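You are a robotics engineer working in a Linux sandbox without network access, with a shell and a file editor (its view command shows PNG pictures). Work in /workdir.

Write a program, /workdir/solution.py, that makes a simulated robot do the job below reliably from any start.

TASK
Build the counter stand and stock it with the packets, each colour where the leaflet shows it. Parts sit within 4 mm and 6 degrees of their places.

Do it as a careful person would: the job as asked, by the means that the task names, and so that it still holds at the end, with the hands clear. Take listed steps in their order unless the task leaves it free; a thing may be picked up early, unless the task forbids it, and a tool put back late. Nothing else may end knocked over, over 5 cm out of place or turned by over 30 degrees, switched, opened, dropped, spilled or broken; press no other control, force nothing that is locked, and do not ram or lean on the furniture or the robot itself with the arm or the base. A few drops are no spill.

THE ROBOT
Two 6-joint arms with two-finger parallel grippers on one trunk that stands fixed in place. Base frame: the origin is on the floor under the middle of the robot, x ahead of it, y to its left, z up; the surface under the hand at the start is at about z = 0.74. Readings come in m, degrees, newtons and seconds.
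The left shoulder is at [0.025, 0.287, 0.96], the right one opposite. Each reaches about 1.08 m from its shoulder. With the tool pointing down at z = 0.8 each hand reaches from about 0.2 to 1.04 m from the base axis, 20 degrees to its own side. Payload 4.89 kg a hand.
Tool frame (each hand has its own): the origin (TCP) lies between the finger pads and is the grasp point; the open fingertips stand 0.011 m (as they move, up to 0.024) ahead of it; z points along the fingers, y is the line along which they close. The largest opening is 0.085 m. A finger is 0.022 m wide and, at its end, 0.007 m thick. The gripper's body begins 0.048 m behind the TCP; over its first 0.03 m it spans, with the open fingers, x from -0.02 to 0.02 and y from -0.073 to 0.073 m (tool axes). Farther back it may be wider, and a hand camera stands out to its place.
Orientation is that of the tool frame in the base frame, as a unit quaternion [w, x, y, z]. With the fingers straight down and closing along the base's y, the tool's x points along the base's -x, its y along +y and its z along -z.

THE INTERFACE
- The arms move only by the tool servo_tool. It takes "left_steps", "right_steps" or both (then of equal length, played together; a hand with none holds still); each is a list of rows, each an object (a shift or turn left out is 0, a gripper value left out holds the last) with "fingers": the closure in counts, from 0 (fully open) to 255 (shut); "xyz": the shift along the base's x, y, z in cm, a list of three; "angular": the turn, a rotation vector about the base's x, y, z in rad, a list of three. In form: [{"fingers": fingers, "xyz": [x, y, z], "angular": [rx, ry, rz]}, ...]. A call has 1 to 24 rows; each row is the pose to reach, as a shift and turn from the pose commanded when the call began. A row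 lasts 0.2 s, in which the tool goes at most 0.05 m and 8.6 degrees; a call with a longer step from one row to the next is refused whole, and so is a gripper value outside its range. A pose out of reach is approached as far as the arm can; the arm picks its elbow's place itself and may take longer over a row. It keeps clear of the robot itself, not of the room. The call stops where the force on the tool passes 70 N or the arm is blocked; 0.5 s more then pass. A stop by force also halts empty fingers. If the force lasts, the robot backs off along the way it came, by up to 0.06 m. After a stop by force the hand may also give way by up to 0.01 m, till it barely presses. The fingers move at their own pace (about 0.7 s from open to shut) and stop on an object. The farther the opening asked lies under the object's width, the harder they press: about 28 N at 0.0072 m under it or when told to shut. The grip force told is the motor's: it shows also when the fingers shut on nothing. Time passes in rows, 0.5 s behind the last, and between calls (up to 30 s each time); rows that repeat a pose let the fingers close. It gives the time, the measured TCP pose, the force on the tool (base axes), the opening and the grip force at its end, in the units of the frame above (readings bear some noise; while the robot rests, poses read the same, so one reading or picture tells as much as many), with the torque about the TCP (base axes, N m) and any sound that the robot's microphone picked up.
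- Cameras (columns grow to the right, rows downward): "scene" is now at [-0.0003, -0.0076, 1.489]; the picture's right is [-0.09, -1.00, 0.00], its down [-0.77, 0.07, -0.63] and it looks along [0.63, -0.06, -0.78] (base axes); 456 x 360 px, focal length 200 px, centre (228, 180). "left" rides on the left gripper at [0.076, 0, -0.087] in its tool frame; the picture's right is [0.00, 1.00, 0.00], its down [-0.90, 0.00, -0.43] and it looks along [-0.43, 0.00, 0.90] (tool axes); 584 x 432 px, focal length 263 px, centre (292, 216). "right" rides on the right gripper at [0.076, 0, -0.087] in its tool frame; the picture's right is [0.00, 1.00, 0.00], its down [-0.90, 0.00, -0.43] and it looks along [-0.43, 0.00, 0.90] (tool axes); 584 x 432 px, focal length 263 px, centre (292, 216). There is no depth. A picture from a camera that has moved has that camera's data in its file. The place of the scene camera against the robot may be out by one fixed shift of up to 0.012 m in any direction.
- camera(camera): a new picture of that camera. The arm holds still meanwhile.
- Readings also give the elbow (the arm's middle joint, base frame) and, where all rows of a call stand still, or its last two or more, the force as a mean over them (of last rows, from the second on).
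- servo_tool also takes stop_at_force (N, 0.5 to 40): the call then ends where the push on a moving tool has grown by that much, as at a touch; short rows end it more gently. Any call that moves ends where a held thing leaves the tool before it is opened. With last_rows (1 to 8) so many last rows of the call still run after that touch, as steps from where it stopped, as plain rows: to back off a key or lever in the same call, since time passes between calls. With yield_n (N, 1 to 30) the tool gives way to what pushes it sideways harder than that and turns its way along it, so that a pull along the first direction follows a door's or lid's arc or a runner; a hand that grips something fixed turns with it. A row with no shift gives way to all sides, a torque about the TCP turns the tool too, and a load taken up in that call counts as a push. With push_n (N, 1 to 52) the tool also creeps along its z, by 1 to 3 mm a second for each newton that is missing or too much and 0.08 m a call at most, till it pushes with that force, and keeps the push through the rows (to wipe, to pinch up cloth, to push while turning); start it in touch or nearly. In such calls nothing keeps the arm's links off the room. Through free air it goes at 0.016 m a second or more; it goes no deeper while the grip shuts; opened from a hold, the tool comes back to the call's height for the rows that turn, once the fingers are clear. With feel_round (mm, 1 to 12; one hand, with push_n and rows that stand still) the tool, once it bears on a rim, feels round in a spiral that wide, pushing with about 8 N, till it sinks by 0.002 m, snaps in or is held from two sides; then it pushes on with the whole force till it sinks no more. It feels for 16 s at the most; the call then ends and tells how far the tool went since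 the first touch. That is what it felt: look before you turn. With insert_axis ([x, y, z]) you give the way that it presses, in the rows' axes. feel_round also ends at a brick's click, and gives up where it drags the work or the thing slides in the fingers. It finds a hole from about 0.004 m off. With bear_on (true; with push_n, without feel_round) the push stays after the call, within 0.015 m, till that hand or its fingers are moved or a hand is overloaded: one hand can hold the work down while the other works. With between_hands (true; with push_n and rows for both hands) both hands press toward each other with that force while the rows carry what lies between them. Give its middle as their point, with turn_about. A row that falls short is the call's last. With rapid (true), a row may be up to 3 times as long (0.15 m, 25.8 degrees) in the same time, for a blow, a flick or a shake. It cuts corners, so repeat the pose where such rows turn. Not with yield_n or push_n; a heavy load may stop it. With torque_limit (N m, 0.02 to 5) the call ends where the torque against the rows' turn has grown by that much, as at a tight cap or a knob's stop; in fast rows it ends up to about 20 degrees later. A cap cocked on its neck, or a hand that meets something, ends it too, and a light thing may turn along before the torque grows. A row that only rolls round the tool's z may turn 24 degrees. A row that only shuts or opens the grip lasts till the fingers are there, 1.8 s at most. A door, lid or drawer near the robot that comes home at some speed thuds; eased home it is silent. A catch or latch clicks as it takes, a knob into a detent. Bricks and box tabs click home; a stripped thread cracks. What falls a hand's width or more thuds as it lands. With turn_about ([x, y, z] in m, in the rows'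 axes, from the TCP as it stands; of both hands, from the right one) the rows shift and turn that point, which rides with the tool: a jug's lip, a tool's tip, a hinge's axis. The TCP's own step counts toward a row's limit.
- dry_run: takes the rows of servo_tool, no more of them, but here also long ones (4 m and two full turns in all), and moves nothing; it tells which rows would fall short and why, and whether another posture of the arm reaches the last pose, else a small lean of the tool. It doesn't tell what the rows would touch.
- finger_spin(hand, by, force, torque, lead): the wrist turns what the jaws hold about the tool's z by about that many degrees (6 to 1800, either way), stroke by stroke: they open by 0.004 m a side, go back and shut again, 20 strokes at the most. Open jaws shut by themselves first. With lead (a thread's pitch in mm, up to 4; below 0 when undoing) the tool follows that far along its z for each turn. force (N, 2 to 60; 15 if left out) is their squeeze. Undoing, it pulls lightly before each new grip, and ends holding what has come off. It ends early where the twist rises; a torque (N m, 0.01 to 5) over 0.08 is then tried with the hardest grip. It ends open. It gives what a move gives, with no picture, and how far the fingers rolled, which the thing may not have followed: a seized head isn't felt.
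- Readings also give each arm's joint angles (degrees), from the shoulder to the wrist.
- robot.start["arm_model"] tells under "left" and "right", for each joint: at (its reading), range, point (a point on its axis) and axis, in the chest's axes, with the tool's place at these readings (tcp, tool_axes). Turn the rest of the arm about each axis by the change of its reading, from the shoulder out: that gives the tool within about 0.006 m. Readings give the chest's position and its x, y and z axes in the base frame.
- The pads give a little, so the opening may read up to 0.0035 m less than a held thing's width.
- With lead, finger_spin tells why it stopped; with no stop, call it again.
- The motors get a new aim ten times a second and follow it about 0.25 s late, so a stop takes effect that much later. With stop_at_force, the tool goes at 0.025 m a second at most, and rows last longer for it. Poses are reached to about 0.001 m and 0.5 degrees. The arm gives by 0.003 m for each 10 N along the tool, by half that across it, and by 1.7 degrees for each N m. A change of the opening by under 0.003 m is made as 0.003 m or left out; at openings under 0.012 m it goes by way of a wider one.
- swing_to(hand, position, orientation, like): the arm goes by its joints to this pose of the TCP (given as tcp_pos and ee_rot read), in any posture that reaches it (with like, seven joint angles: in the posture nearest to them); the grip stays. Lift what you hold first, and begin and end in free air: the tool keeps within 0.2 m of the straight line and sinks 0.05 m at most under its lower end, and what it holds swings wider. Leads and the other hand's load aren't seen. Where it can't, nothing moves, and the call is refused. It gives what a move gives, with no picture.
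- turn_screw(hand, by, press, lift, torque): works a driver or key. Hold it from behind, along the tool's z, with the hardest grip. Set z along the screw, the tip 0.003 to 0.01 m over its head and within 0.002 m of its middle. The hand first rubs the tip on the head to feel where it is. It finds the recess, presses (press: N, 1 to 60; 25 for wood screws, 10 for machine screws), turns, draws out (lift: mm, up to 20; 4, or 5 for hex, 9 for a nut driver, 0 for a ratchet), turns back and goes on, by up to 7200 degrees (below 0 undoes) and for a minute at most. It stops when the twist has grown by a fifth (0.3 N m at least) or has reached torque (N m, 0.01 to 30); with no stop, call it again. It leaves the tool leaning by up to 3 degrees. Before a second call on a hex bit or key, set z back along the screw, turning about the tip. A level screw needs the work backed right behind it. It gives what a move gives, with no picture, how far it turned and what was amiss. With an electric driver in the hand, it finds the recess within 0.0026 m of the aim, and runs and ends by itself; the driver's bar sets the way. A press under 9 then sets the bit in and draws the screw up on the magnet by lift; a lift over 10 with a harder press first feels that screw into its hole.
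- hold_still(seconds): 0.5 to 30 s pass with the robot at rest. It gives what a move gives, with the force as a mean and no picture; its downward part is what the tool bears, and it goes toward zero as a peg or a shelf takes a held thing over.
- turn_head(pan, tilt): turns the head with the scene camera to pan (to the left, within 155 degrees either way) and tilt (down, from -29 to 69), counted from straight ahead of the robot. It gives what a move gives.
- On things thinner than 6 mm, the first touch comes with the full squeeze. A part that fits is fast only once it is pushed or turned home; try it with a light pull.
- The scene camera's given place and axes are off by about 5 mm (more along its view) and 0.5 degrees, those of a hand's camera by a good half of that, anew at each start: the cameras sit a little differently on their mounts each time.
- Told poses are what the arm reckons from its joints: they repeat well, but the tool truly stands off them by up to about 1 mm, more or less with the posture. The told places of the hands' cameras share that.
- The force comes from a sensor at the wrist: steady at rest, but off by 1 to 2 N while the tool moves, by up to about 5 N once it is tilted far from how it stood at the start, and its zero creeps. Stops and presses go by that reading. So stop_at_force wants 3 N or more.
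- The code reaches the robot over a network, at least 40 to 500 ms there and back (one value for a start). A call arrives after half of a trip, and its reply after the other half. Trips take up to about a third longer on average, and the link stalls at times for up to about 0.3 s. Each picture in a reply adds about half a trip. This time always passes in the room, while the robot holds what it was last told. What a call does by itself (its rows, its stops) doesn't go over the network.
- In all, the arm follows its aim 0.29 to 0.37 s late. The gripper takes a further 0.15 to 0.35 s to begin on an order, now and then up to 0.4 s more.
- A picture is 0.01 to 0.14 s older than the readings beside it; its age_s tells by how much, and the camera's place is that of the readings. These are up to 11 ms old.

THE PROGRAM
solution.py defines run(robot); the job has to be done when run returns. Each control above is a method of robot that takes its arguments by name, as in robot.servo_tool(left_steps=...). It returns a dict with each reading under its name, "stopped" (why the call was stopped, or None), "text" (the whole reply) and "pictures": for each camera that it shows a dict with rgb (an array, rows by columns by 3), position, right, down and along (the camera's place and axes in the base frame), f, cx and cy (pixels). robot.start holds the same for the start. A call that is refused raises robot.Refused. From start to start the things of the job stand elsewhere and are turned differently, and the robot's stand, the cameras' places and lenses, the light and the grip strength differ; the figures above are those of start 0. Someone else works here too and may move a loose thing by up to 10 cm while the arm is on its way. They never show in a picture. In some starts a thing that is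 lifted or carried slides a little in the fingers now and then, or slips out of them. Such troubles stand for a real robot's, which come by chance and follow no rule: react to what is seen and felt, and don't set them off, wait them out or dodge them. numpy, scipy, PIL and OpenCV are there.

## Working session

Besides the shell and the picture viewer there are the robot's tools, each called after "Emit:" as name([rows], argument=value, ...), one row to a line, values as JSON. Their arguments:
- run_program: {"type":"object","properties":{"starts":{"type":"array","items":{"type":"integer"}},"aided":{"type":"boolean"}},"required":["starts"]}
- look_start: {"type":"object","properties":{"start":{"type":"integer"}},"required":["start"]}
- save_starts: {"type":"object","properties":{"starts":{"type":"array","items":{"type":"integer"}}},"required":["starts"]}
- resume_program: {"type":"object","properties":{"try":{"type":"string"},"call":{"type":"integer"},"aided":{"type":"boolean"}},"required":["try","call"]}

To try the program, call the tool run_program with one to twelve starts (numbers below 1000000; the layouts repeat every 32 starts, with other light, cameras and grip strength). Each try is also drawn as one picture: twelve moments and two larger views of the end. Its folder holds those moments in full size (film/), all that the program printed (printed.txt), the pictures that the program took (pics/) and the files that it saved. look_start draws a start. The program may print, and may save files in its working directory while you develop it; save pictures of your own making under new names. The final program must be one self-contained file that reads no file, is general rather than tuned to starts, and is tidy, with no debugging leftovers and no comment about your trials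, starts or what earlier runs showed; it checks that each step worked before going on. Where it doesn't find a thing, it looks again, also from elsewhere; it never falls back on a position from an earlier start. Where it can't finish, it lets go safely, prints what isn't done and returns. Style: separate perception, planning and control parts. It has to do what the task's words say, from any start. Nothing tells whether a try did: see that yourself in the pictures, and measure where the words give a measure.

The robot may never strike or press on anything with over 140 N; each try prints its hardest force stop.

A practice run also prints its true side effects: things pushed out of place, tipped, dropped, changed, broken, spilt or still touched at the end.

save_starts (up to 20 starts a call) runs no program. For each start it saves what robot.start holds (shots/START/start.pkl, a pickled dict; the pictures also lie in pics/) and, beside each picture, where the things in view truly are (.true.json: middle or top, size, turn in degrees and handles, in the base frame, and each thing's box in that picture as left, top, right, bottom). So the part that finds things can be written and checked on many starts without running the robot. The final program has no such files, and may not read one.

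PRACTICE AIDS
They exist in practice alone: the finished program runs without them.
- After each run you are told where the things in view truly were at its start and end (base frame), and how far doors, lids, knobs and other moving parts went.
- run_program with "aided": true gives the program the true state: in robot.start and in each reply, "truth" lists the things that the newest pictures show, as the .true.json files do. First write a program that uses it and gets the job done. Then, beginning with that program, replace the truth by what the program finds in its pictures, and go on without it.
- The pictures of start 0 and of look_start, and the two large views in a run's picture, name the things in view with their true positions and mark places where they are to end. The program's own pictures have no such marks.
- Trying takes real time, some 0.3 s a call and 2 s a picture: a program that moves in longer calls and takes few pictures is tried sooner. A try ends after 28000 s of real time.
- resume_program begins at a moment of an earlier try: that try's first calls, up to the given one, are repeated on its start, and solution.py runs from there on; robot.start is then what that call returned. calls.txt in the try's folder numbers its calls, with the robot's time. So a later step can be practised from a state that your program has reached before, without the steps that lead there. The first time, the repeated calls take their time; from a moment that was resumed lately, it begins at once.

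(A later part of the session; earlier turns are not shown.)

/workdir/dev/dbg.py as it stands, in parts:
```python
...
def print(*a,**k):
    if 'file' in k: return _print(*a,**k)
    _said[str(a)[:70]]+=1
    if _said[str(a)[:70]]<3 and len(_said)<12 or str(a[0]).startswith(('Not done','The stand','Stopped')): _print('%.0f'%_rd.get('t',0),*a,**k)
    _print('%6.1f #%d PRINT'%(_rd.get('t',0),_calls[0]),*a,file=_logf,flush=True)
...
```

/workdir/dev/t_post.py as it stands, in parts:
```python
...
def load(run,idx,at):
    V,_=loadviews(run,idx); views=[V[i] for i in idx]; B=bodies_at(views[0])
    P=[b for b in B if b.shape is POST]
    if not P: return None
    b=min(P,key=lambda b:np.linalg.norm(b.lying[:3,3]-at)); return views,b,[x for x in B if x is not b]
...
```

Emit:
run_program(starts=[5410,5413,5418,5419,5420,5421,5426,5428,5430,5432,5434,5436], aided=false)

```text
start 5410: the program ran to its end; ended at 958 s after 506 calls; force stops 0; side effects: none; picture: runs/045_start5410/film.png
truly, at the start (base frame, m): stand base middle [0.717, -0.114, 0.761], turned -95.0 degrees; stepped side middle [0.671, 0.34, 0.791], turned -92.0 degrees; pocket shelf middle [0.727, 0.214, 0.751], turned -2.0 degrees; sign post middle [0.821, 0.335, 0.81], turned -92.0 degrees; stepped side middle [0.669, 0.3, 0.791], turned -92.0 degrees; pocket shelf middle [0.723, 0.112, 0.751], turned -2.0 degrees; sign post middle [0.819, 0.295, 0.81], turned -92.0 degrees; header sign middle [0.855, -0.415, 0.774], turned -90.0 degrees; shop packet middle [0.469, -0.331, 0.749], turned 105.0 degrees; shop packet middle [0.779, -0.329, 0.753], turned -90.0 degrees; shop packet middle [0.611, -0.327, 0.753], turned -28.0 degrees; shop packet middle [0.697, -0.499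, 0.753], turned -95.0 degrees; shop packet middle [0.489, -0.517, 0.749], turned -32.0 degrees; shop packet middle [0.697, -0.414, 0.753], turned -85.0 degrees; shop packet middle [0.779, -0.499, 0.753], turned -95.0 degrees; shop packet middle [0.697, -0.329, 0.753], turned -90.0 degrees
truly, at the end (base frame, m): stand base middle [0.716, -0.114, 0.761], turned -95.0 degrees; stepped side middle [0.75, 0.0, 0.79], turned -95.0 degrees; pocket shelf middle [0.779, -0.12, 0.831], turned -95.0 degrees; sign post middle [0.843, -0.04, 0.82], turned -109.0 degrees; stepped side middle [0.729, -0.233, 0.79], turned -95.0 degrees; pocket shelf middle [0.701, -0.113, 0.796], turned -95.0 degrees; sign post middle [0.828, -0.21, 0.82], turned -125.0 degrees; header sign middle [0.836, -0.125, 0.899], turned -95.0 degrees; shop packet middle [0.617, -0.175, 0.763], turned 85.0 degrees; shop packet middle [0.772, -0.187, 0.837], turned -96.0 degrees; shop packet middle [0.628, -0.037, 0.763], turned -94.0 degrees; shop packet middle [0.778, -0.117, 0.837], turned -96.0 degrees; shop packet middle [0.7, -0.111, 0.802], turned -95.0 degrees; shop packet middle [0.695, -0.181, 0.802], turned -96.0 degrees; shop packet middle [0.785, -0.048, 0.837], turned -96.0 degrees; shop packet middle [0.706, -0.042, 0.802], turned -97.0 degrees
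The stand is built and stocked.

start 5413: the program ran to its end; ended at 1077 s after 528 calls; force stops 0; side effects: none; picture: runs/045_start5413/film.png
truly, at the start (base frame, m): stand base middle [0.612, -0.025, 0.761], turned -92.0 degrees; stepped side middle [0.56, 0.437, 0.791], turned -90.0 degrees; pocket shelf middle [0.62, 0.313, 0.751], turned 0.0 degrees; sign post middle [0.71, 0.437, 0.81], turned -90.0 degrees; stepped side middle [0.56, 0.397, 0.791], turned -90.0 degrees; pocket shelf middle [0.62, 0.21, 0.751], turned 0.0 degrees; sign post middle [0.71, 0.397, 0.81], turned -90.0 degrees; header sign middle [0.755, -0.315, 0.774], turned -90.0 degrees; shop packet middle [0.362, -0.438, 0.749], turned 83.0 degrees; shop packet middle [0.679, -0.23, 0.753], turned -90.0 degrees; shop packet middle [0.519, -0.376, 0.753], turned -86.0 degrees; shop packet middle [0.597, -0.4, 0.753], turned -95.0 degrees; shop packet middle [0.432, -0.255, 0.75], turned 139.0 degrees; shop packet middle [0.597, -0.315, 0.753], turned -85.0 degrees; shop packet middle [0.679, -0.4, 0.753], turned -95.0 degrees; shop packet middle [0.597, -0.23, 0.753], turned -90.0 degrees
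truly, at the end (base frame, m): stand base middle [0.612, -0.025, 0.761], turned -92.0 degrees; stepped side middle [0.64, 0.091, 0.79], turned -92.0 degrees; pocket shelf middle [0.675, -0.028, 0.831], turned -92.0 degrees; sign post middle [0.735, 0.056, 0.82], turned -92.0 degrees; stepped side middle [0.631, -0.143, 0.79], turned -92.0 degrees; pocket shelf middle [0.597, -0.024, 0.796], turned -93.0 degrees; sign post middle [0.728, -0.115, 0.82], turned -93.0 degrees; header sign middle [0.731, -0.029, 0.899], turned -93.0 degrees; shop packet middle [0.515, -0.091, 0.763], turned 87.0 degrees; shop packet middle [0.671, -0.095, 0.837], turned -91.0 degrees; shop packet middle [0.595, -0.022, 0.802], turned -93.0 degrees; shop packet middle [0.6, 0.045, 0.802], turned -92.0 degrees; shop packet middle [0.521, 0.048, 0.763], turned 86.0 degrees; shop packet middle [0.593, -0.092, 0.802], turned -89.0 degrees; shop packet middle [0.676, 0.044, 0.837], turned -92.0 degrees; shop packet middle [0.673, -0.025, 0.837], turned -94.0 degrees
pink packet at the front left: the fingers met something at the pink packet
The stand is built and stocked.

start 5418: the program ran to its end; ended at 1022 s after 531 calls; force stops 0; side effects: none; picture: runs/045_start5418/film.png
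truly, at the start (base frame, m): stand base middle [0.605, -0.065, 0.761], turned -90.0 degrees; stepped side middle [0.589, 0.391, 0.791], turned -90.0 degrees; pocket shelf middle [0.649, 0.267, 0.751], turned 0.0 degrees; sign post middle [0.739, 0.391, 0.81], turned -90.0 degrees; stepped side middle [0.589, 0.351, 0.791], turned -90.0 degrees; pocket shelf middle [0.649, 0.164, 0.751], turned 0.0 degrees; sign post middle [0.739, 0.351, 0.81], turned -90.0 degrees; header sign middle [0.755, -0.365, 0.774], turned -90.0 degrees; shop packet middle [0.414, -0.424, 0.749], turned -34.0 degrees; shop packet middle [0.677, -0.266, 0.753], turned 175.0 degrees; shop packet middle [0.515, -0.365, 0.753], turned -85.0 degrees; shop packet middle [0.597, -0.45, 0.753], turned -95.0 degrees; shop packet middle [0.403, -0.313, 0.749], turned 119.0 degrees; shop packet middle [0.597, -0.365, 0.753], turned -85.0 degrees; shop packet middle [0.679, -0.45, 0.753], turned -95.0 degrees; shop packet middle [0.597, -0.28, 0.753], turned -90.0 degrees
truly, at the end (base frame, m): stand base middle [0.605, -0.065, 0.761], turned -90.0 degrees; stepped side middle [0.628, 0.052, 0.79], turned -90.0 degrees; pocket shelf middle [0.668, -0.065, 0.831], turned -90.0 degrees; sign post middle [0.725, 0.02, 0.82], turned -90.0 degrees; stepped side middle [0.629, -0.182, 0.79], turned -90.0 degrees; pocket shelf middle [0.589, -0.065, 0.796], turned -90.0 degrees; sign post middle [0.725, -0.15, 0.82], turned -90.0 degrees; header sign middle [0.724, -0.065, 0.899], turned -90.0 degrees; shop packet middle [0.511, -0.133, 0.763], turned -90.0 degrees; shop packet middle [0.667, 0.003, 0.837], turned 92.0 degrees; shop packet middle [0.589, -0.064, 0.802], turned -90.0 degrees; shop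 packet middle [0.588, 0.005, 0.802], turned -90.0 degrees; shop packet middle [0.512, 0.003, 0.763], turned 91.0 degrees; shop packet middle [0.666, -0.062, 0.837], turned -89.0 degrees; shop packet middle [0.511, -0.065, 0.763], turned -91.0 degrees; shop packet middle [0.59, -0.133, 0.802], turned -90.0 degrees
The stand is built and stocked.

start 5419: the program ran to its end; ended at 1049 s after 578 calls; force stops 0; side effects: none; picture: runs/045_start5419/film.png
truly, at the start (base frame, m): stand base middle [0.655, -0.215, 0.761], turned -90.0 degrees; stepped side middle [0.621, 0.226, 0.791], turned -91.0 degrees; pocket shelf middle [0.66, 0.116, 0.751], turned 173.0 degrees; sign post middle [0.77, 0.222, 0.81], turned -91.0 degrees; stepped side middle [0.62, 0.186, 0.791], turned -91.0 degrees; pocket shelf middle [0.675, -0.002, 0.751], turned -1.0 degrees; sign post middle [0.769, 0.182, 0.81], turned -91.0 degrees; header sign middle [0.805, -0.515, 0.774], turned -90.0 degrees; shop packet middle [0.55, -0.418, 0.753], turned 96.0 degrees; shop packet middle [0.729, -0.429, 0.753], turned -90.0 degrees; shop packet middle [0.555, -0.604, 0.753], turned -137.0 degrees; shop packet middle [0.647, -0.599, 0.753], turned -95.0 degrees; shop packet middle [0.423, -0.497, 0.749], turned -169.0 degrees; shop packet middle [0.647, -0.514, 0.753], turned -85.0 degrees; shop packet middle [0.729, -0.599, 0.753], turned -95.0 degrees; shop packet middle [0.647, -0.429, 0.753], turned -90.0 degrees
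truly, at the end (base frame, m): stand base middle [0.655, -0.215, 0.761], turned -90.0 degrees; stepped side middle [0.678, -0.098, 0.79], turned -90.0 degrees; pocket shelf middle [0.718, -0.215, 0.831], turned 90.0 degrees; sign post middle [0.775, -0.129, 0.82], turned -90.0 degrees; stepped side middle [0.678, -0.332, 0.79], turned -90.0 degrees; pocket shelf middle [0.64, -0.214, 0.796], turned -90.0 degrees; sign post middle [0.775, -0.3, 0.82], turned -90.0 degrees; header sign middle [0.774, -0.214, 0.899], turned -90.0 degrees; shop packet middle [0.64, -0.217, 0.802], turned 91.0 degrees; shop packet middle [0.717, -0.284, 0.837], turned -90.0 degrees; shop packet middle [0.561, -0.145, 0.763], turned -90.0 degrees; shop packet middle [0.639, -0.145, 0.802], turned -90.0 degrees; shop packet middle [0.561, -0.284, 0.763], turned -90.0 degrees; shop packet middle [0.718, -0.214, 0.837], turned -90.0 degrees; shop packet middle [0.562, -0.215, 0.763], turned -90.0 degrees; shop packet middle [0.639, -0.283, 0.802], turned -90.0 degrees
The stand is built and stocked.

start 5420: the program ran to its end; ended at 927 s after 495 calls; force stops 0; side effects: none; picture: runs/045_start5420/film.png
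truly, at the start (base frame, m): stand base middle [0.758, -0.059, 0.761], turned -92.0 degrees; stepped side middle [0.732, 0.393, 0.791], turned -91.0 degrees; pocket shelf middle [0.79, 0.268, 0.751], turned -1.0 degrees; sign post middle [0.882, 0.39, 0.81], turned -91.0 degrees; stepped side middle [0.732, 0.353, 0.791], turned -91.0 degrees; pocket shelf middle [0.789, 0.165, 0.751], turned -1.0 degrees; sign post middle [0.882, 0.35, 0.81], turned -91.0 degrees; header sign middle [0.905, -0.365, 0.774], turned -90.0 degrees; shop packet middle [0.501, -0.435, 0.749], turned -156.0 degrees; shop packet middle [0.829, -0.279, 0.753], turned -90.0 degrees; shop packet middle [0.665, -0.364, 0.753], turned -85.0 degrees; shop packet middle [0.747, -0.449, 0.753], turned -95.0 degrees; shop packet middle [0.665, -0.279, 0.753], turned -90.0 degrees; shop packet middle [0.747, -0.364, 0.753], turned -85.0 degrees; shop packet middle [0.829, -0.449, 0.753], turned -95.0 degrees; shop packet middle [0.747, -0.279, 0.753], turned -90.0 degrees
truly, at the end (base frame, m): stand base middle [0.758, -0.059, 0.761], turned -91.0 degrees; stepped side middle [0.784, 0.058, 0.79], turned -91.0 degrees; pocket shelf middle [0.82, -0.061, 0.831], turned -91.0 degrees; sign post middle [0.879, 0.023, 0.82], turned -91.0 degrees; stepped side middle [0.778, -0.176, 0.79], turned -91.0 degrees; pocket shelf middle [0.742, -0.059, 0.796], turned -91.0 degrees; sign post middle [0.876, -0.146, 0.82], turned -121.0 degrees; header sign middle [0.877, -0.061, 0.899], turned -91.0 degrees; shop packet middle [0.662, -0.126, 0.763], turned -92.0 degrees; shop packet middle [0.818, -0.128, 0.837], turned -92.0 degrees; shop packet middle [0.665, 0.015, 0.763], turned -92.0 degrees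; shop packet middle [0.82, -0.059, 0.837], turned -90.0 degrees; shop packet middle [0.742, -0.057, 0.802], turned -91.0 degrees; shop packet middle [0.74, -0.126, 0.802], turned -92.0 degrees; shop packet middle [0.821, 0.011, 0.837], turned -93.0 degrees; shop packet middle [0.742, 0.013, 0.802], turned -91.0 degrees
The stand is built and stocked.

start 5421: the program ran to its end; ended at 969 s after 556 calls; force stops 0; side effects: none; picture: runs/045_start5421/film.png
truly, at the start (base frame, m): stand base middle [0.662, -0.12, 0.761], turned -92.0 degrees; stepped side middle [0.61, 0.337, 0.791], turned -90.0 degrees; pocket shelf middle [0.67, 0.213, 0.751], turned 0.0 degrees; sign post middle [0.76, 0.337, 0.81], turned -90.0 degrees; stepped side middle [0.61, 0.297, 0.791], turned -90.0 degrees; pocket shelf middle [0.67, 0.11, 0.751], turned 0.0 degrees; sign post middle [0.76, 0.297, 0.81], turned -90.0 degrees; header sign middle [0.805, -0.415, 0.774], turned -90.0 degrees; shop packet middle [0.439, -0.333, 0.749], turned -64.0 degrees; shop packet middle [0.729, -0.316, 0.753], turned 114.0 degrees; shop packet middle [0.479, -0.526, 0.749], turned -4.0 degrees; shop packet middle [0.647, -0.499, 0.753], turned -95.0 degrees; shop packet middle [0.565, -0.329, 0.753], turned -90.0 degrees; shop packet middle [0.647, -0.414, 0.753], turned -85.0 degrees; shop packet middle [0.729, -0.499, 0.753], turned -95.0 degrees; shop packet middle [0.647, -0.329, 0.753], turned -90.0 degrees
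truly, at the end (base frame, m): stand base middle [0.662, -0.12, 0.761], turned -92.0 degrees; stepped side middle [0.69, -0.004, 0.79], turned -92.0 degrees; pocket shelf middle [0.725, -0.122, 0.831], turned -92.0 degrees; sign post middle [0.785, -0.038, 0.82], turned -92.0 degrees; stepped side middle [0.682, -0.237, 0.79], turned -92.0 degrees; pocket shelf middle [0.647, -0.119, 0.796], turned -92.0 degrees; sign post middle [0.779, -0.209, 0.82], turned -93.0 degrees; header sign middle [0.781, -0.123, 0.899], turned -92.0 degrees; shop packet middle [0.571, -0.046, 0.763], turned -94.0 degrees; shop packet middle [0.727, -0.053, 0.837], turned 90.0 degrees; shop packet middle [0.565, -0.185, 0.763], turned -91.0 degrees; shop packet middle [0.648, -0.048, 0.802], turned -92.0 degrees; shop packet middle [0.646, -0.118, 0.802], turned -92.0 degrees; shop packet middle [0.724, -0.12, 0.837], turned -92.0 degrees; shop packet middle [0.722, -0.191, 0.837], turned -95.0 degrees; shop packet middle [0.643, -0.188, 0.802], turned -93.0 degrees
The stand is built and stocked.

start 5426: the program ran to its end; ended at 972 s after 557 calls; force stops 0; side effects: none; picture: runs/045_start5426/film.png
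truly, at the start (base frame, m): stand base middle [0.655, -0.165, 0.761], turned -90.0 degrees; stepped side middle [0.607, 0.283, 0.791], turned -89.0 degrees; pocket shelf middle [0.693, 0.162, 0.751], turned 2.0 degrees; sign post middle [0.757, 0.287, 0.81], turned -89.0 degrees; stepped side middle [0.608, 0.243, 0.791], turned -89.0 degrees; pocket shelf middle [0.672, 0.058, 0.751], turned 1.0 degrees; sign post middle [0.758, 0.247, 0.81], turned -89.0 degrees; header sign middle [0.805, -0.465, 0.774], turned -90.0 degrees; shop packet middle [0.565, -0.549, 0.753], turned -95.0 degrees; shop packet middle [0.729, -0.379, 0.753], turned -90.0 degrees; shop packet middle [0.565, -0.464, 0.753], turned -85.0 degrees; shop packet middle [0.647, -0.549, 0.753], turned -95.0 degrees; shop packet middle [0.551, -0.374, 0.753], turned -150.0 degrees; shop packet middle [0.647, -0.464, 0.753], turned -85.0 degrees; shop packet middle [0.742, -0.564, 0.753], turned -97.0 degrees; shop packet middle [0.647, -0.379, 0.753], turned -90.0 degrees
truly, at the end (base frame, m): stand base middle [0.655, -0.165, 0.761], turned -90.0 degrees; stepped side middle [0.679, -0.048, 0.79], turned -90.0 degrees; pocket shelf middle [0.717, -0.164, 0.831], turned -90.0 degrees; sign post middle [0.775, -0.079, 0.82], turned -91.0 degrees; stepped side middle [0.678, -0.282, 0.79], turned -90.0 degrees; pocket shelf middle [0.639, -0.165, 0.796], turned -90.0 degrees; sign post middle [0.775, -0.25, 0.82], turned -90.0 degrees; header sign middle [0.774, -0.164, 0.899], turned -90.0 degrees; shop packet middle [0.639, -0.165, 0.802], turned -89.0 degrees; shop packet middle [0.716, -0.234, 0.837], turned -91.0 degrees; shop packet middle [0.56, -0.234, 0.763], turned -90.0 degrees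; shop packet middle [0.638, -0.234, 0.802], turned -92.0 degrees; shop packet middle [0.56, -0.095, 0.763], turned -91.0 degrees; shop packet middle [0.716, -0.163, 0.837], turned -91.0 degrees; shop packet middle [0.716, -0.093, 0.837], turned -90.0 degrees; shop packet middle [0.637, -0.093, 0.802], turned -91.0 degrees
upper shelf: the shelf is not where it was
The stand is built and stocked.

start 5428: the program ran to its end; ended at 1118 s after 551 calls; force stops 0; side effects: none; picture: runs/045_start5428/film.png
truly, at the start (base frame, m): stand base middle [0.655, -0.115, 0.761], turned -90.0 degrees; stepped side middle [0.61, 0.337, 0.791], turned -90.0 degrees; pocket shelf middle [0.646, 0.216, 0.751], turned 163.0 degrees; sign post middle [0.76, 0.337, 0.81], turned -90.0 degrees; stepped side middle [0.61, 0.297, 0.791], turned -90.0 degrees; pocket shelf middle [0.67, 0.11, 0.751], turned 0.0 degrees; sign post middle [0.76, 0.297, 0.81], turned -90.0 degrees; header sign middle [0.805, -0.415, 0.774], turned -90.0 degrees; shop packet middle [0.456, -0.577, 0.749], turned -42.0 degrees; shop packet middle [0.729, -0.329, 0.753], turned -90.0 degrees; shop packet middle [0.547, -0.443, 0.753], turned 8.0 degrees; shop packet middle [0.647, -0.499, 0.753], turned -95.0 degrees; shop packet middle [0.547, -0.364, 0.753], turned -82.0 degrees; shop packet middle [0.647, -0.414, 0.753], turned -85.0 degrees; shop packet middle [0.729, -0.499, 0.753], turned -95.0 degrees; shop packet middle [0.647, -0.329, 0.753], turned -90.0 degrees
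truly, at the end (base frame, m): stand base middle [0.655, -0.115, 0.761], turned -90.0 degrees; stepped side middle [0.679, 0.002, 0.79], turned -90.0 degrees; pocket shelf middle [0.718, -0.115, 0.831], turned 90.0 degrees; sign post middle [0.775, -0.03, 0.82], turned -91.0 degrees; stepped side middle [0.679, -0.232, 0.79], turned -90.0 degrees; pocket shelf middle [0.64, -0.116, 0.796], turned -90.0 degrees; sign post middle [0.775, -0.2, 0.82], turned -91.0 degrees; header sign middle [0.774, -0.114, 0.899], turned -90.0 degrees; shop packet middle [0.561, -0.184, 0.763], turned -91.0 degrees; shop packet middle [0.716, -0.183, 0.837], turned -90.0 degrees; shop packet middle [0.638, -0.114, 0.802], turned -91.0 degrees; shop packet middle [0.716, -0.113, 0.837], turned -90.0 degrees; shop packet middle [0.561, -0.044, 0.763], turned -90.0 degrees; shop packet middle [0.641, -0.184, 0.802], turned -90.0 degrees; shop packet middle [0.561, -0.115, 0.763], turned -90.0 degrees; shop packet middle [0.639, -0.044, 0.802], turned -91.0 degrees
The stand is built and stocked.

start 5430: the program ran to its end; ended at 1141 s after 634 calls; force stops 0; side effects: none; picture: runs/045_start5430/film.png
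truly, at the start (base frame, m): stand base middle [0.615, -0.067, 0.761], turned -87.0 degrees; stepped side middle [0.57, 0.393, 0.791], turned -90.0 degrees; pocket shelf middle [0.631, 0.27, 0.751], turned 0.0 degrees; sign post middle [0.72, 0.394, 0.81], turned -90.0 degrees; stepped side middle [0.57, 0.353, 0.791], turned -90.0 degrees; pocket shelf middle [0.631, 0.167, 0.751], turned 0.0 degrees; sign post middle [0.72, 0.354, 0.81], turned -90.0 degrees; header sign middle [0.743, -0.365, 0.774], turned -88.0 degrees; shop packet middle [0.506, -0.459, 0.753], turned -93.0 degrees; shop packet middle [0.677, -0.283, 0.753], turned -107.0 degrees; shop packet middle [0.503, -0.374, 0.753], turned -83.0 degrees; shop packet middle [0.588, -0.456, 0.753], turned -93.0 degrees; shop packet middle [0.423, -0.433, 0.749], turned -4.0 degrees; shop packet middle [0.585, -0.371, 0.753], turned -83.0 degrees; shop packet middle [0.67, -0.453, 0.753], turned -93.0 degrees; shop packet middle [0.581, -0.286, 0.753], turned -88.0 degrees
truly, at the end (base frame, m): stand base middle [0.615, -0.067, 0.761], turned -87.0 degrees; stepped side middle [0.632, 0.051, 0.79], turned -87.0 degrees; pocket shelf middle [0.677, -0.063, 0.831], turned -87.0 degrees; sign post middle [0.73, 0.025, 0.82], turned -86.0 degrees; stepped side middle [0.645, -0.182, 0.79], turned -87.0 degrees; pocket shelf middle [0.6, -0.067, 0.796], turned -87.0 degrees; sign post middle [0.74, -0.145, 0.82], turned -86.0 degrees; header sign middle [0.734, -0.06, 0.899], turned -87.0 degrees; shop packet middle [0.599, -0.07, 0.802], turned -87.0 degrees; shop packet middle [0.681, -0.13, 0.837], turned -86.0 degrees; shop packet middle [0.516, -0.002, 0.763], turned -87.0 degrees; shop packet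 middle [0.595, 0.004, 0.802], turned -86.0 degrees; shop packet middle [0.525, -0.142, 0.763], turned -87.0 degrees; shop packet middle [0.676, -0.061, 0.837], turned -85.0 degrees; shop packet middle [0.672, 0.008, 0.837], turned -87.0 degrees; shop packet middle [0.604, -0.135, 0.802], turned -86.0 degrees
upper shelf: the shelf is not where it was
upper shelf: the shelf slipped out of the left hand
The stand is built and stocked.

start 5432: the program ran to its end; ended at 1053 s after 505 calls; force stops 0; side effects: none; picture: runs/045_start5432/film.png
truly, at the start (base frame, m): stand base middle [0.655, -0.065, 0.761], turned -90.0 degrees; stepped side middle [0.625, 0.382, 0.791], turned -88.0 degrees; pocket shelf middle [0.69, 0.26, 0.751], turned 2.0 degrees; sign post middle [0.775, 0.388, 0.81], turned -88.0 degrees; stepped side middle [0.627, 0.342, 0.791], turned -88.0 degrees; pocket shelf middle [0.694, 0.157, 0.751], turned 2.0 degrees; sign post middle [0.777, 0.348, 0.81], turned -88.0 degrees; header sign middle [0.805, -0.365, 0.774], turned -90.0 degrees; shop packet middle [0.565, -0.449, 0.753], turned -95.0 degrees; shop packet middle [0.698, -0.265, 0.753], turned -54.0 degrees; shop packet middle [0.476, -0.323, 0.749], turned -107.0 degrees; shop packet middle [0.647, -0.449, 0.753], turned -95.0 degrees; shop packet middle [0.374, -0.454, 0.749], turned 163.0 degrees; shop packet middle [0.647, -0.364, 0.753], turned -85.0 degrees; shop packet middle [0.729, -0.449, 0.753], turned -95.0 degrees; shop packet middle [0.572, -0.261, 0.753], turned -14.0 degrees
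truly, at the end (base frame, m): stand base middle [0.655, -0.065, 0.761], turned -90.0 degrees; stepped side middle [0.678, 0.052, 0.79], turned -90.0 degrees; pocket shelf middle [0.718, -0.065, 0.831], turned -90.0 degrees; sign post middle [0.775, 0.02, 0.82], turned -89.0 degrees; stepped side middle [0.679, -0.182, 0.79], turned -90.0 degrees; pocket shelf middle [0.64, -0.065, 0.796], turned -90.0 degrees; sign post middle [0.775, -0.15, 0.82], turned -90.0 degrees; header sign middle [0.774, -0.064, 0.899], turned -90.0 degrees; shop packet middle [0.638, -0.064, 0.802], turned -90.0 degrees; shop packet middle [0.716, 0.006, 0.837], turned -89.0 degrees; shop packet middle [0.56, 0.006, 0.763], turned -90.0 degrees; shop packet middle [0.716, -0.064, 0.837], turned -90.0 degrees; shop packet middle [0.561, -0.135, 0.763], turned 90.0 degrees; shop packet middle [0.638, -0.133, 0.802], turned -91.0 degrees; shop packet middle [0.56, -0.064, 0.763], turned -93.0 degrees; shop packet middle [0.64, 0.005, 0.802], turned -89.0 degrees
The stand is built and stocked.

start 5434: the program ran to its end; ended at 3587 s after 1483 calls; force stops 0; side effects: none; picture: runs/045_start5434/film.png
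truly, at the start (base frame, m): stand base middle [0.705, -0.015, 0.761], turned -90.0 degrees; stepped side middle [0.711, 0.441, 0.791], turned -96.0 degrees; pocket shelf middle [0.758, 0.311, 0.751], turned -6.0 degrees; sign post middle [0.86, 0.425, 0.81], turned -96.0 degrees; stepped side middle [0.707, 0.401, 0.791], turned -96.0 degrees; pocket shelf middle [0.747, 0.209, 0.751], turned -6.0 degrees; sign post middle [0.856, 0.386, 0.81], turned -96.0 degrees; header sign middle [0.84, -0.314, 0.774], turned -89.0 degrees; shop packet middle [0.601, -0.402, 0.753], turned -94.0 degrees; shop packet middle [0.762, -0.23, 0.753], turned -89.0 degrees; shop packet middle [0.6, -0.317, 0.753], turned -84.0 degrees; shop packet middle [0.679, -0.421, 0.753], turned 178.0 degrees; shop packet middle [0.513, -0.255, 0.75], turned -70.0 degrees; shop packet middle [0.682, -0.316, 0.753], turned -84.0 degrees; shop packet middle [0.765, -0.4, 0.753], turned -94.0 degrees; shop packet middle [0.68, -0.231, 0.753], turned -89.0 degrees
truly, at the end (base frame, m): stand base middle [0.71, -0.015, 0.761], turned -90.0 degrees; stepped side middle [0.732, 0.102, 0.79], turned -90.0 degrees; pocket shelf middle [0.772, -0.015, 0.831], turned -89.0 degrees; sign post middle [0.829, 0.071, 0.82], turned -90.0 degrees; stepped side middle [0.734, -0.132, 0.79], turned -90.0 degrees; pocket shelf middle [0.693, -0.015, 0.796], turned -89.0 degrees; sign post middle [0.83, -0.099, 0.82], turned -90.0 degrees; header sign middle [0.829, -0.014, 0.899], turned -89.0 degrees; shop packet middle [0.615, -0.084, 0.763], turned -91.0 degrees; shop packet middle [0.77, 0.056, 0.837], turned -86.0 degrees; shop packet middle [0.693, -0.014, 0.802], turned -91.0 degrees; shop packet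 middle [0.695, -0.083, 0.802], turned -90.0 degrees; shop packet middle [0.615, 0.055, 0.763], turned -90.0 degrees; shop packet middle [0.77, -0.015, 0.837], turned -88.0 degrees; shop packet middle [0.641, -0.259, 0.753], turned 45.0 degrees; shop packet middle [0.693, 0.056, 0.802], turned -91.0 degrees
header: the header slipped out of the right hand
header: no grip brings the header to its place
header: no grip brings the header to its place
header: no clear way for the right hand
header: the header slipped out of the left hand
white packet at the middle right: the fingers met something at the white packet
white packet at the middle right: the fingers met something at the white packet
white packet at the middle right: the fingers met something at the white packet
green packet at the front centre: the green packet was not found
green packet at the front centre: the green packet was not found
green packet at the front centre: the green packet was not found
white packet at the back centre: the fingers met something at the white packet
white packet at the middle right: the fingers met something at the white packet
white packet at the middle right: the fingers met something at the white packet
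white packet at the middle right: the fingers met something at the white packet
green packet at the front centre: the green packet slipped out of the right hand
green packet at the front centre: the green packet was not found
green packet at the front centre: the green packet was not found
green packet at the front centre: the green packet was not found
green packet at the front centre: the green packet was not found
green packet at the front centre: the green packet was not found
Not done: green packet at the front centre

start 5436: the program ran to its end; ended at 1259 s after 582 calls; force stops 0; side effects: none; picture: runs/045_start5436/film.png
truly, at the start (base frame, m): stand base middle [0.755, -0.215, 0.761], turned -90.0 degrees; stepped side middle [0.709, 0.237, 0.791], turned -88.0 degrees; pocket shelf middle [0.773, 0.115, 0.751], turned 2.0 degrees; sign post middle [0.859, 0.242, 0.81], turned -88.0 degrees; stepped side middle [0.711, 0.197, 0.791], turned -88.0 degrees; pocket shelf middle [0.777, 0.012, 0.751], turned 2.0 degrees; sign post middle [0.861, 0.202, 0.81], turned -88.0 degrees; header sign middle [0.905, -0.515, 0.774], turned -90.0 degrees; shop packet middle [0.665, -0.6, 0.753], turned -95.0 degrees; shop packet middle [0.852, -0.412, 0.753], turned -174.0 degrees; shop packet middle [0.562, -0.553, 0.749], turned -175.0 degrees; shop packet middle [0.747, -0.6, 0.753], turned -95.0 degrees; shop packet middle [0.665, -0.43, 0.753], turned -90.0 degrees; shop packet middle [0.747, -0.515, 0.753], turned -85.0 degrees; shop packet middle [0.747, -0.43, 0.753], turned -90.0 degrees; shop packet middle [0.829, -0.515, 0.753], turned -85.0 degrees
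truly, at the end (base frame, m): stand base middle [0.755, -0.215, 0.761], turned -90.0 degrees; stepped side middle [0.779, -0.098, 0.79], turned -90.0 degrees; pocket shelf middle [0.818, -0.215, 0.831], turned -90.0 degrees; sign post middle [0.875, -0.13, 0.82], turned -90.0 degrees; stepped side middle [0.779, -0.332, 0.79], turned -90.0 degrees; pocket shelf middle [0.74, -0.216, 0.796], turned -90.0 degrees; sign post middle [0.875, -0.3, 0.82], turned -90.0 degrees; header sign middle [0.874, -0.214, 0.899], turned -90.0 degrees; shop packet middle [0.661, -0.145, 0.763], turned -90.0 degrees; shop packet middle [0.816, -0.144, 0.837], turned -90.0 degrees; shop packet middle [0.661, -0.285, 0.763], turned -91.0 degrees; shop packet middle [0.739, -0.145, 0.802], turned -90.0 degrees; shop packet middle [0.739, -0.213, 0.802], turned -90.0 degrees; shop packet middle [0.817, -0.213, 0.837], turned -92.0 degrees; shop packet middle [0.66, -0.214, 0.763], turned -87.0 degrees; shop packet middle [0.74, -0.284, 0.802], turned -91.0 degrees
The stand is built and stocked.
```

View /workdir/runs/045_start5434/film.png

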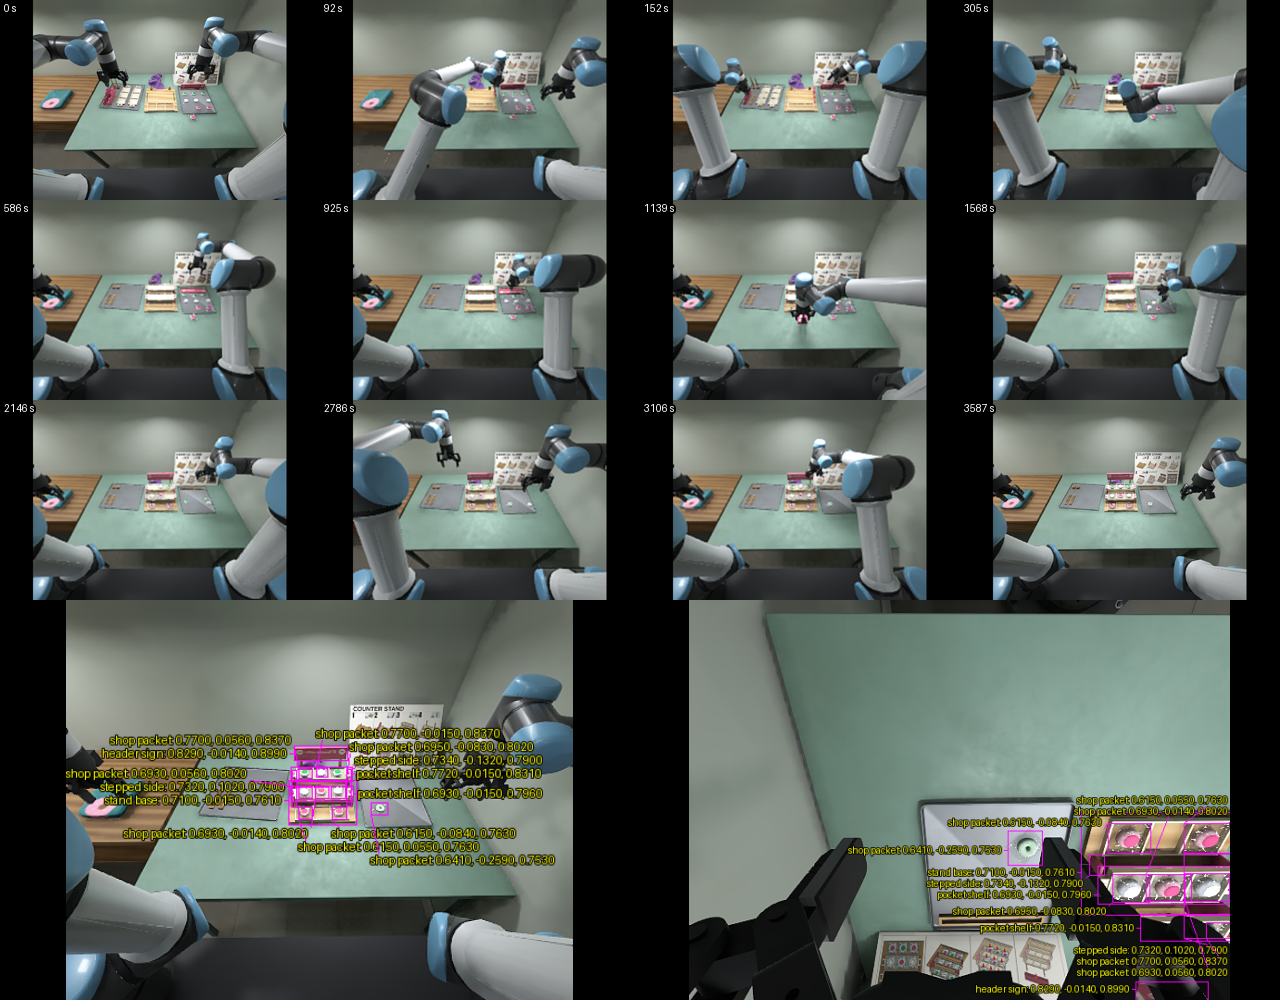

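```bash
cd /workdir/runs/045_start5434; ls pics | grep -c png; python3 - <<'E'
import glob,json,cv2,numpy as np
fs=sorted(glob.glob('pics/*.png'),key=lambda s:int(s.split('/')[-1].split('_')[0]))
print(json.load(open(fs[100][:-4]+'.json')))
out=[]
for f in fs:
    j=json.load(open(f[:-4]+'.json')); p=np.array(j['position']); a=np.array(j['along'])
    if a[2]<-.2:
        hit=p+a*(0.755-p[2])/a[2]
        if 0.5<hit[0]<0.95 and -0.5<hit[1]<-0.17 and p[2]<1.02: out.append((f[5:-4],round(hit[0],2),round(hit[1],2)))
print(len(out)); print(' '.join('%s(%.2f,%.2f)'%o for o in out[:170]).replace('_right','r').replace('_left','l'))
E
```

```text
560
{'position': [0.9148, -0.1626, 0.9545], 'right': [0.865, -0.5018, 0.0012], 'down': [-0.347, -0.5964, 0.7238], 'along': [-0.3625, -0.6265, -0.69], 'f': 262.9, 'cx': 292.0, 'cy': 216.0, 'age_s': 0.04}
127
242r(0.88,-0.30) 244r(0.88,-0.34) 246r(0.84,-0.28) 251r(0.84,-0.29) 256r(0.86,-0.21) 265r(0.80,-0.28) 268r(0.79,-0.36) 270r(0.85,-0.31) 283r(0.80,-0.28) 287r(0.79,-0.36) 289r(0.85,-0.32) 291r(0.79,-0.31) 301r(0.82,-0.28) 304r(0.89,-0.33) 307r(0.88,-0.32) 309r(0.79,-0.32) 318r(0.82,-0.27) 321r(0.81,-0.34) 323r(0.87,-0.30) 325r(0.79,-0.31) 334r(0.88,-0.32) 336r(0.88,-0.36) 338r(0.87,-0.33) 341r(0.79,-0.32) 348r(0.87,-0.24) 350r(0.87,-0.27) 352r(0.86,-0.25) 363r(0.88,-0.28) 365r(0.87,-0.32) 367r(0.87,-0.29) 370r(0.78,-0.29) 378r(0.82,-0.22) 381r(0.83,-0.33) 383r(0.87,-0.29) 386r(0.78,-0.29) 393r(0.80,-0.22) 396r(0.82,-0.32) 398r(0.85,-0.28) 401r(0.79,-0.28) 409r(0.79,-0.24) 412r(0.81,-0.33) 414r(0.85,-0.28) 417r(0.78,-0.29) 425r(0.80,-0.28) 428r(0.81,-0.35) 430r(0.87,-0.31) 433r(0.79,-0.29) 441r(0.84,-0.25) 444r(0.85,-0.34) 447r(0.85,-0.25) 449r(0.79,-0.31) 468r(0.76,-0.28) 471r(0.76,-0.38) 474r(0.79,-0.32) 476r(0.74,-0.37) 481r(0.74,-0.35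) 610r(0.64,-0.40) 612r(0.63,-0.40) 614r(0.58,-0.40) 619r(0.59,-0.40) 635r(0.72,-0.32) 637r(0.71,-0.32) 639r(0.64,-0.32) 645r(0.69,-0.32) 647r(0.68,-0.32) 649r(0.63,-0.30) 657r(0.69,-0.30) 659r(0.68,-0.30) 661r(0.63,-0.30) 677r(0.80,-0.23) 679r(0.79,-0.23) 689r(0.72,-0.35) 691r(0.71,-0.35) 694r(0.68,-0.37) 699r(0.68,-0.36) 742r(0.80,-0.32) 744r(0.79,-0.32) 775r(0.80,-0.40) 777r(0.79,-0.40) 853r(0.63,-0.32) 855r(0.63,-0.32) 857r(0.58,-0.32) 863r(0.59,-0.32) 868l(0.82,-0.24) 876l(0.82,-0.24) 878r(0.69,-0.29) 880r(0.68,-0.29) 882r(0.64,-0.30) 888r(0.69,-0.30) 890r(0.69,-0.30) 892r(0.63,-0.30) 897r(0.64,-0.30) 913r(0.55,-0.26) 915r(0.54,-0.26) 923r(0.50,-0.26) 938r(0.72,-0.23) 940r(0.71,-0.23) 951r(0.64,-0.24) 953r(0.64,-0.24) 955r(0.59,-0.24) 960r(0.60,-0.24) 985r(0.71,-0.23) 987r(0.70,-0.23) 989r(0.65,-0.24) 994r(0.65,-0.24) 1009r(0.71,-0.42) 1011r(0.71,-0.42) 1013r(0.66,-0.43) 1019r(0.69,-0.42) 1021r(0.68,-0.42) 1023r(0.64,-0.40) 1029r(0.68,-0.42) 1031r(0.67,-0.42) 1034r(0.64,-0.41) 1058r(0.74,-0.41) 1060r(0.73,-0.41) 1062r(0.70,-0.41) 1067r(0.70,-0.41) 1329r(0.67,-0.42) 1331r(0.66,-0.42) 1333r(0.64,-0.44) 1340r(0.67,-0.42) 1342r(0.66,-0.42) 1344r(0.64,-0.40) 1349r(0.63,-0.41) 1354l(0.87,-0.26) 1362l(0.87,-0.26)
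```

```bash
cd /workdir/runs/045_start5434; python3 - <<'E'
import glob,json,cv2,numpy as np
def im(n):
    f=glob.glob('pics/%03d_*.png'%n)[0]; i=np.ascontiguousarray(cv2.imread(f)[::-1,::-1]); i=cv2.resize(i,None,fx=.8,fy=.8,interpolation=cv2.INTER_AREA); cv2.putText(i,str(n),(3,16),0,.6,(0,255,255),2); return i
N=[244,270,367,447,474,635,645,649,677,689,694,742,878,882,938,951]
cv2.imwrite('/workdir/dev/a.png',np.vstack([np.hstack([im(n) for n in N[k:k+4]]) for k in range(0,16,4)]))
E
```

```text
(no output)
```

View /workdir/dev/a.png

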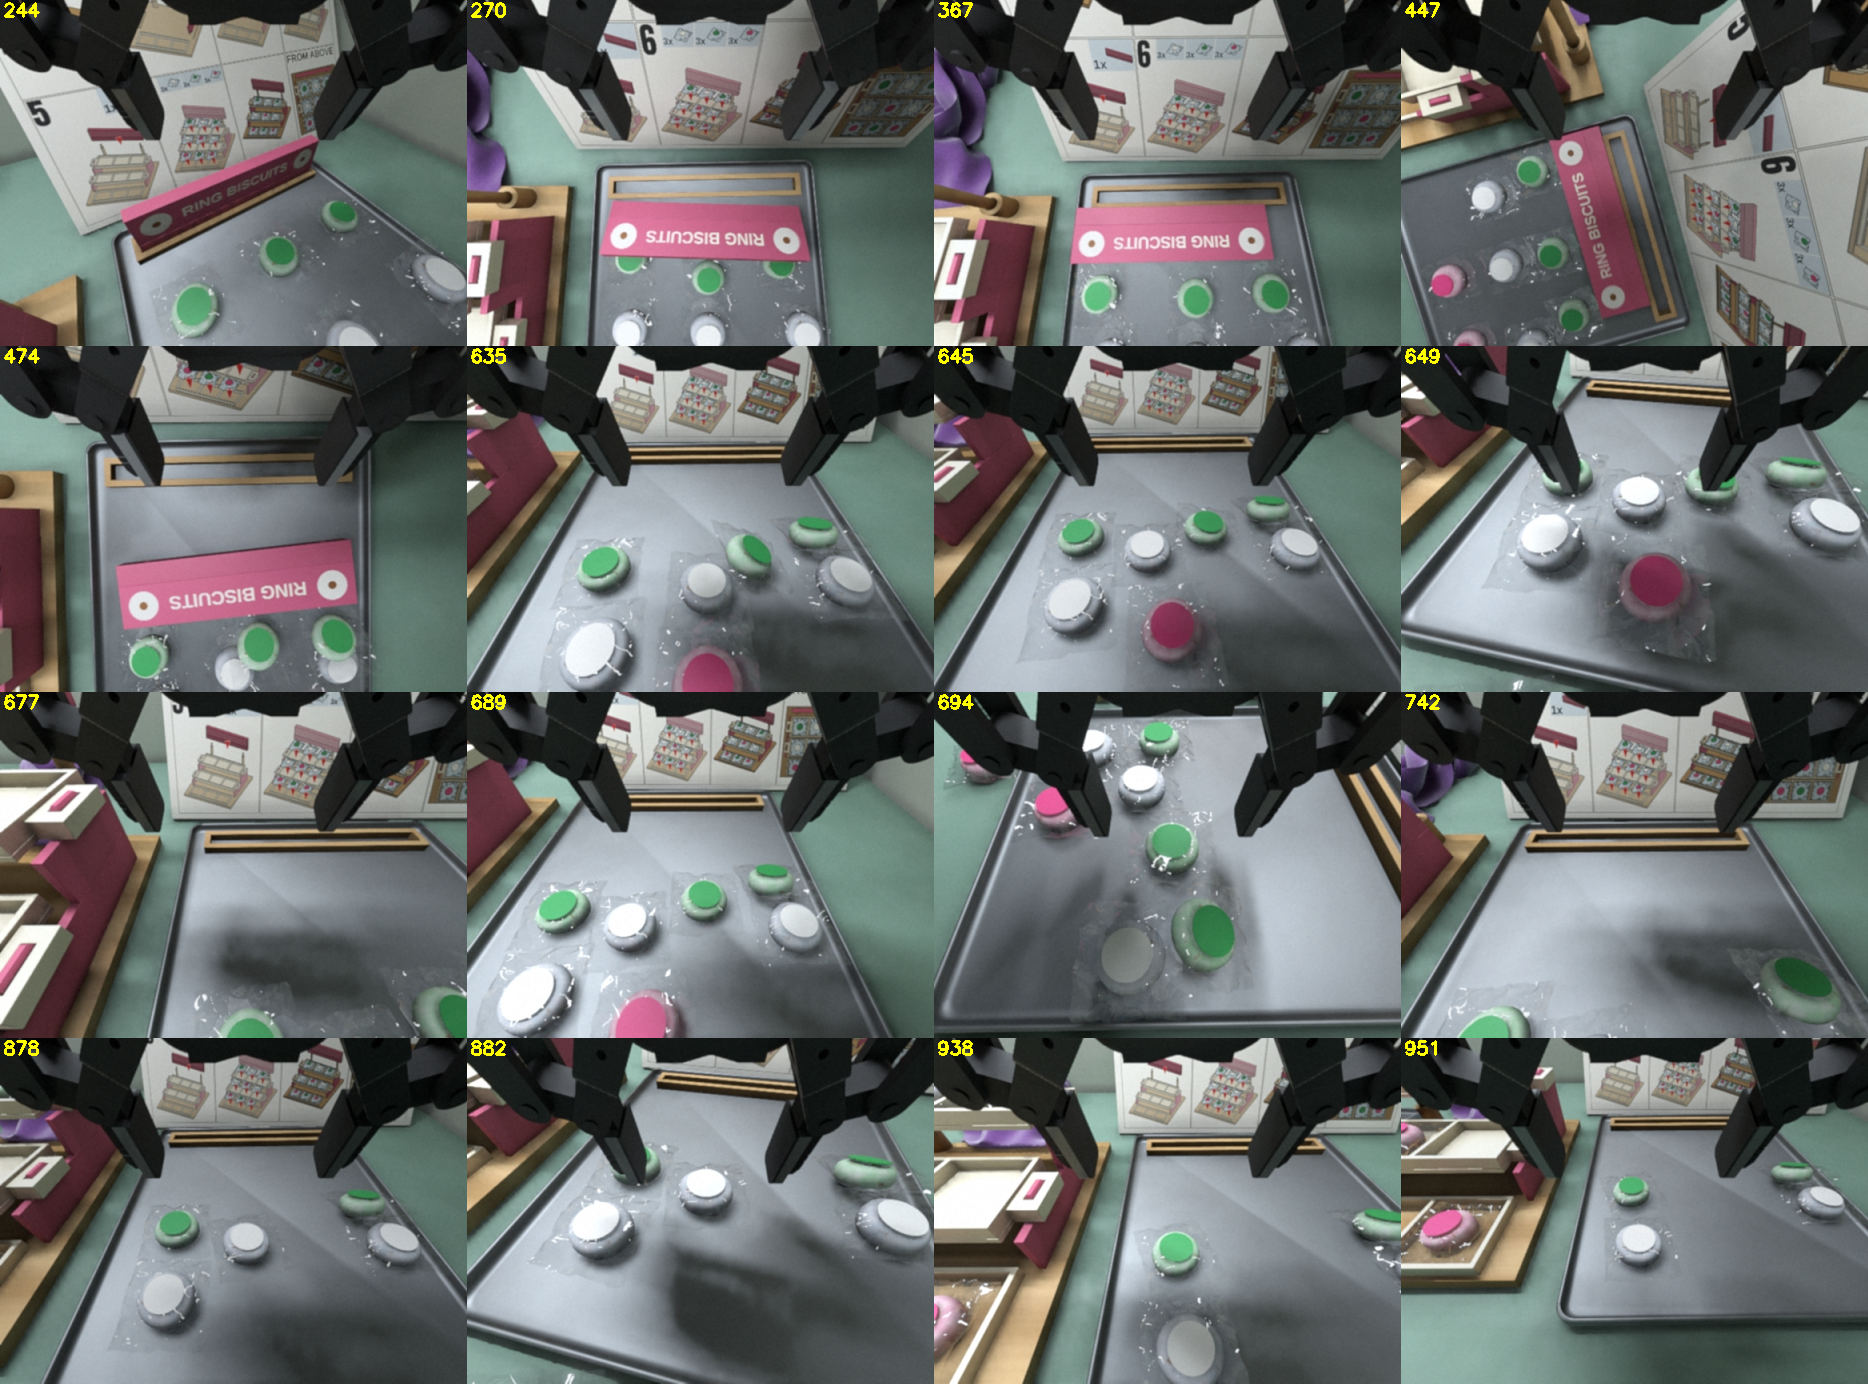

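```bash
cd /workdir/runs/045_start5434; python3 - <<'E'
import glob,json,cv2,numpy as np
fs=sorted(glob.glob('pics/*.png'),key=lambda s:int(s.split('/')[-1].split('_')[0]))
def im(f):
    i=np.ascontiguousarray(cv2.imread(f)[::-1,::-1]); i=cv2.resize(i,None,fx=.8,fy=.8,interpolation=cv2.INTER_AREA); cv2.putText(i,f[5:-4],(3,16),0,.6,(0,255,255),2); return i
N=[f for f in fs if 1058<=int(f[5:].split('_')[0])][:8]
cv2.imwrite('/workdir/dev/a.png',np.vstack([np.hstack([im(n) for n in N[k:k+4]]) for k in range(0,8,4)]))
L=[l.split() for l in open('calls.txt')]
cams=[l for l in L if l[3]=='camera']
ids=[int(f[5:].split('_')[0]) for f in fs]
print(len(cams),len(ids),ids[:6])
off=len(ids)-len(cams)
for n in (244,270,474,481,610,1058,1062,1067): print(n,cams[ids.index(n)-off])
print([ (f[5:-4],cams[i-off][0]) for i,f in enumerate(fs) if 560<ids[i]<612])
E
cat /workdir/dev/e_head.py | head -70; ls /workdir/dev/e*.py
```

```text
557 560 [0, 0, 0, 2, 5, 7]
244 ['206', '427.9', 's', 'camera']
270 ['230', '491.7', 's', 'camera']
474 ['419', '1082.8', 's', 'camera']
481 ['426', '1102.7', 's', 'camera']
610 ['550', '1411.9', 's', 'camera']
1058 ['989', '2319.4', 's', 'camera']
1062 ['993', '2324.5', 's', 'camera']
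1067 ['998', '2333.4', 's', 'camera']
[('561_left', '503'), ('565_left', '507'), ('566_right', '508'), ('568_left', '510'), ('569_right', '511'), ('577_right', '518'), ('579_right', '520'), ('581_right', '522'), ('583_right', '524'), ('589_right', '530'), ('593_right', '534'), ('594_left', '535'), ('596_right', '537'), ('597_left', '538'), ('604_right', '545'), ('605_left', '546'), ('608_right', '548'), ('610_right', '550')]

import random as _random
_D=dict(armed=False,rng=None,todo=None)
_lu=Builder.line_up
def _lu2(self,target,depth):
    if _D['rng'] is None:
        r=_D['rng']=_random.Random(str(self.crew.robot.start['left_tcp_pos'])+str(self.crew.robot.start['pictures']['scene']['rgb'].sum()))
        _D['todo']={6}
    k=len(self.scene.mounted)
    if k in _D['todo']: _D['todo'].discard(k); _D['armed']=self.hand
    try: return _lu(self,target,depth)
    finally: _D['armed']=False
Builder.line_up=_lu2
def _servo(s,**kw):
    h=_D['armed']; key=h and h.name+'_steps'
    _calls[0]+=1
    if h and key in kw and len(kw[key])>7:
        _D['armed']=False; rows=kw[key]; k=_D['rng'].randrange(0,len(rows)-2)
        rows=[dict(r,**({'fingers':counts_for(h.opening+.02)} if i>=k else {})) for i,r in enumerate(rows[:k+4])]
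        s.r.servo_tool(**{key:rows}); _calls[0]+=1
        s.last=s.r.servo_tool(**{key:[{'fingers':255 if h.load.shape not in PACKETS else 99}]}); s.last['stopped']='dropped on purpose'
        log('DROP',h.load.shape.name)
    else: s.last=s.r.servo_tool(**kw)
    _rd['t']=s.last['t']
    return s.last
_Robot.servo_tool=_servo
def _enough(self): raise Setback('enough')
Survey.read_leaflet=_enough
/workdir/dev/e0.py
/workdir/dev/e1.py
/workdir/dev/e2.py
/workdir/dev/e20.py
/workdir/dev/e3.py
/workdir/dev/e4.py
/workdir/dev/e5.py
/workdir/dev/e6.py
/workdir/dev/e7.py
/workdir/dev/e_a.py
/workdir/dev/e_asm.py
/workdir/dev/e_drop.py
/workdir/dev/e_head.py
/workdir/dev/e_onbase.py
/workdir/dev/e_post.py
/workdir/dev/ed.py
/workdir/dev/explib.py
```

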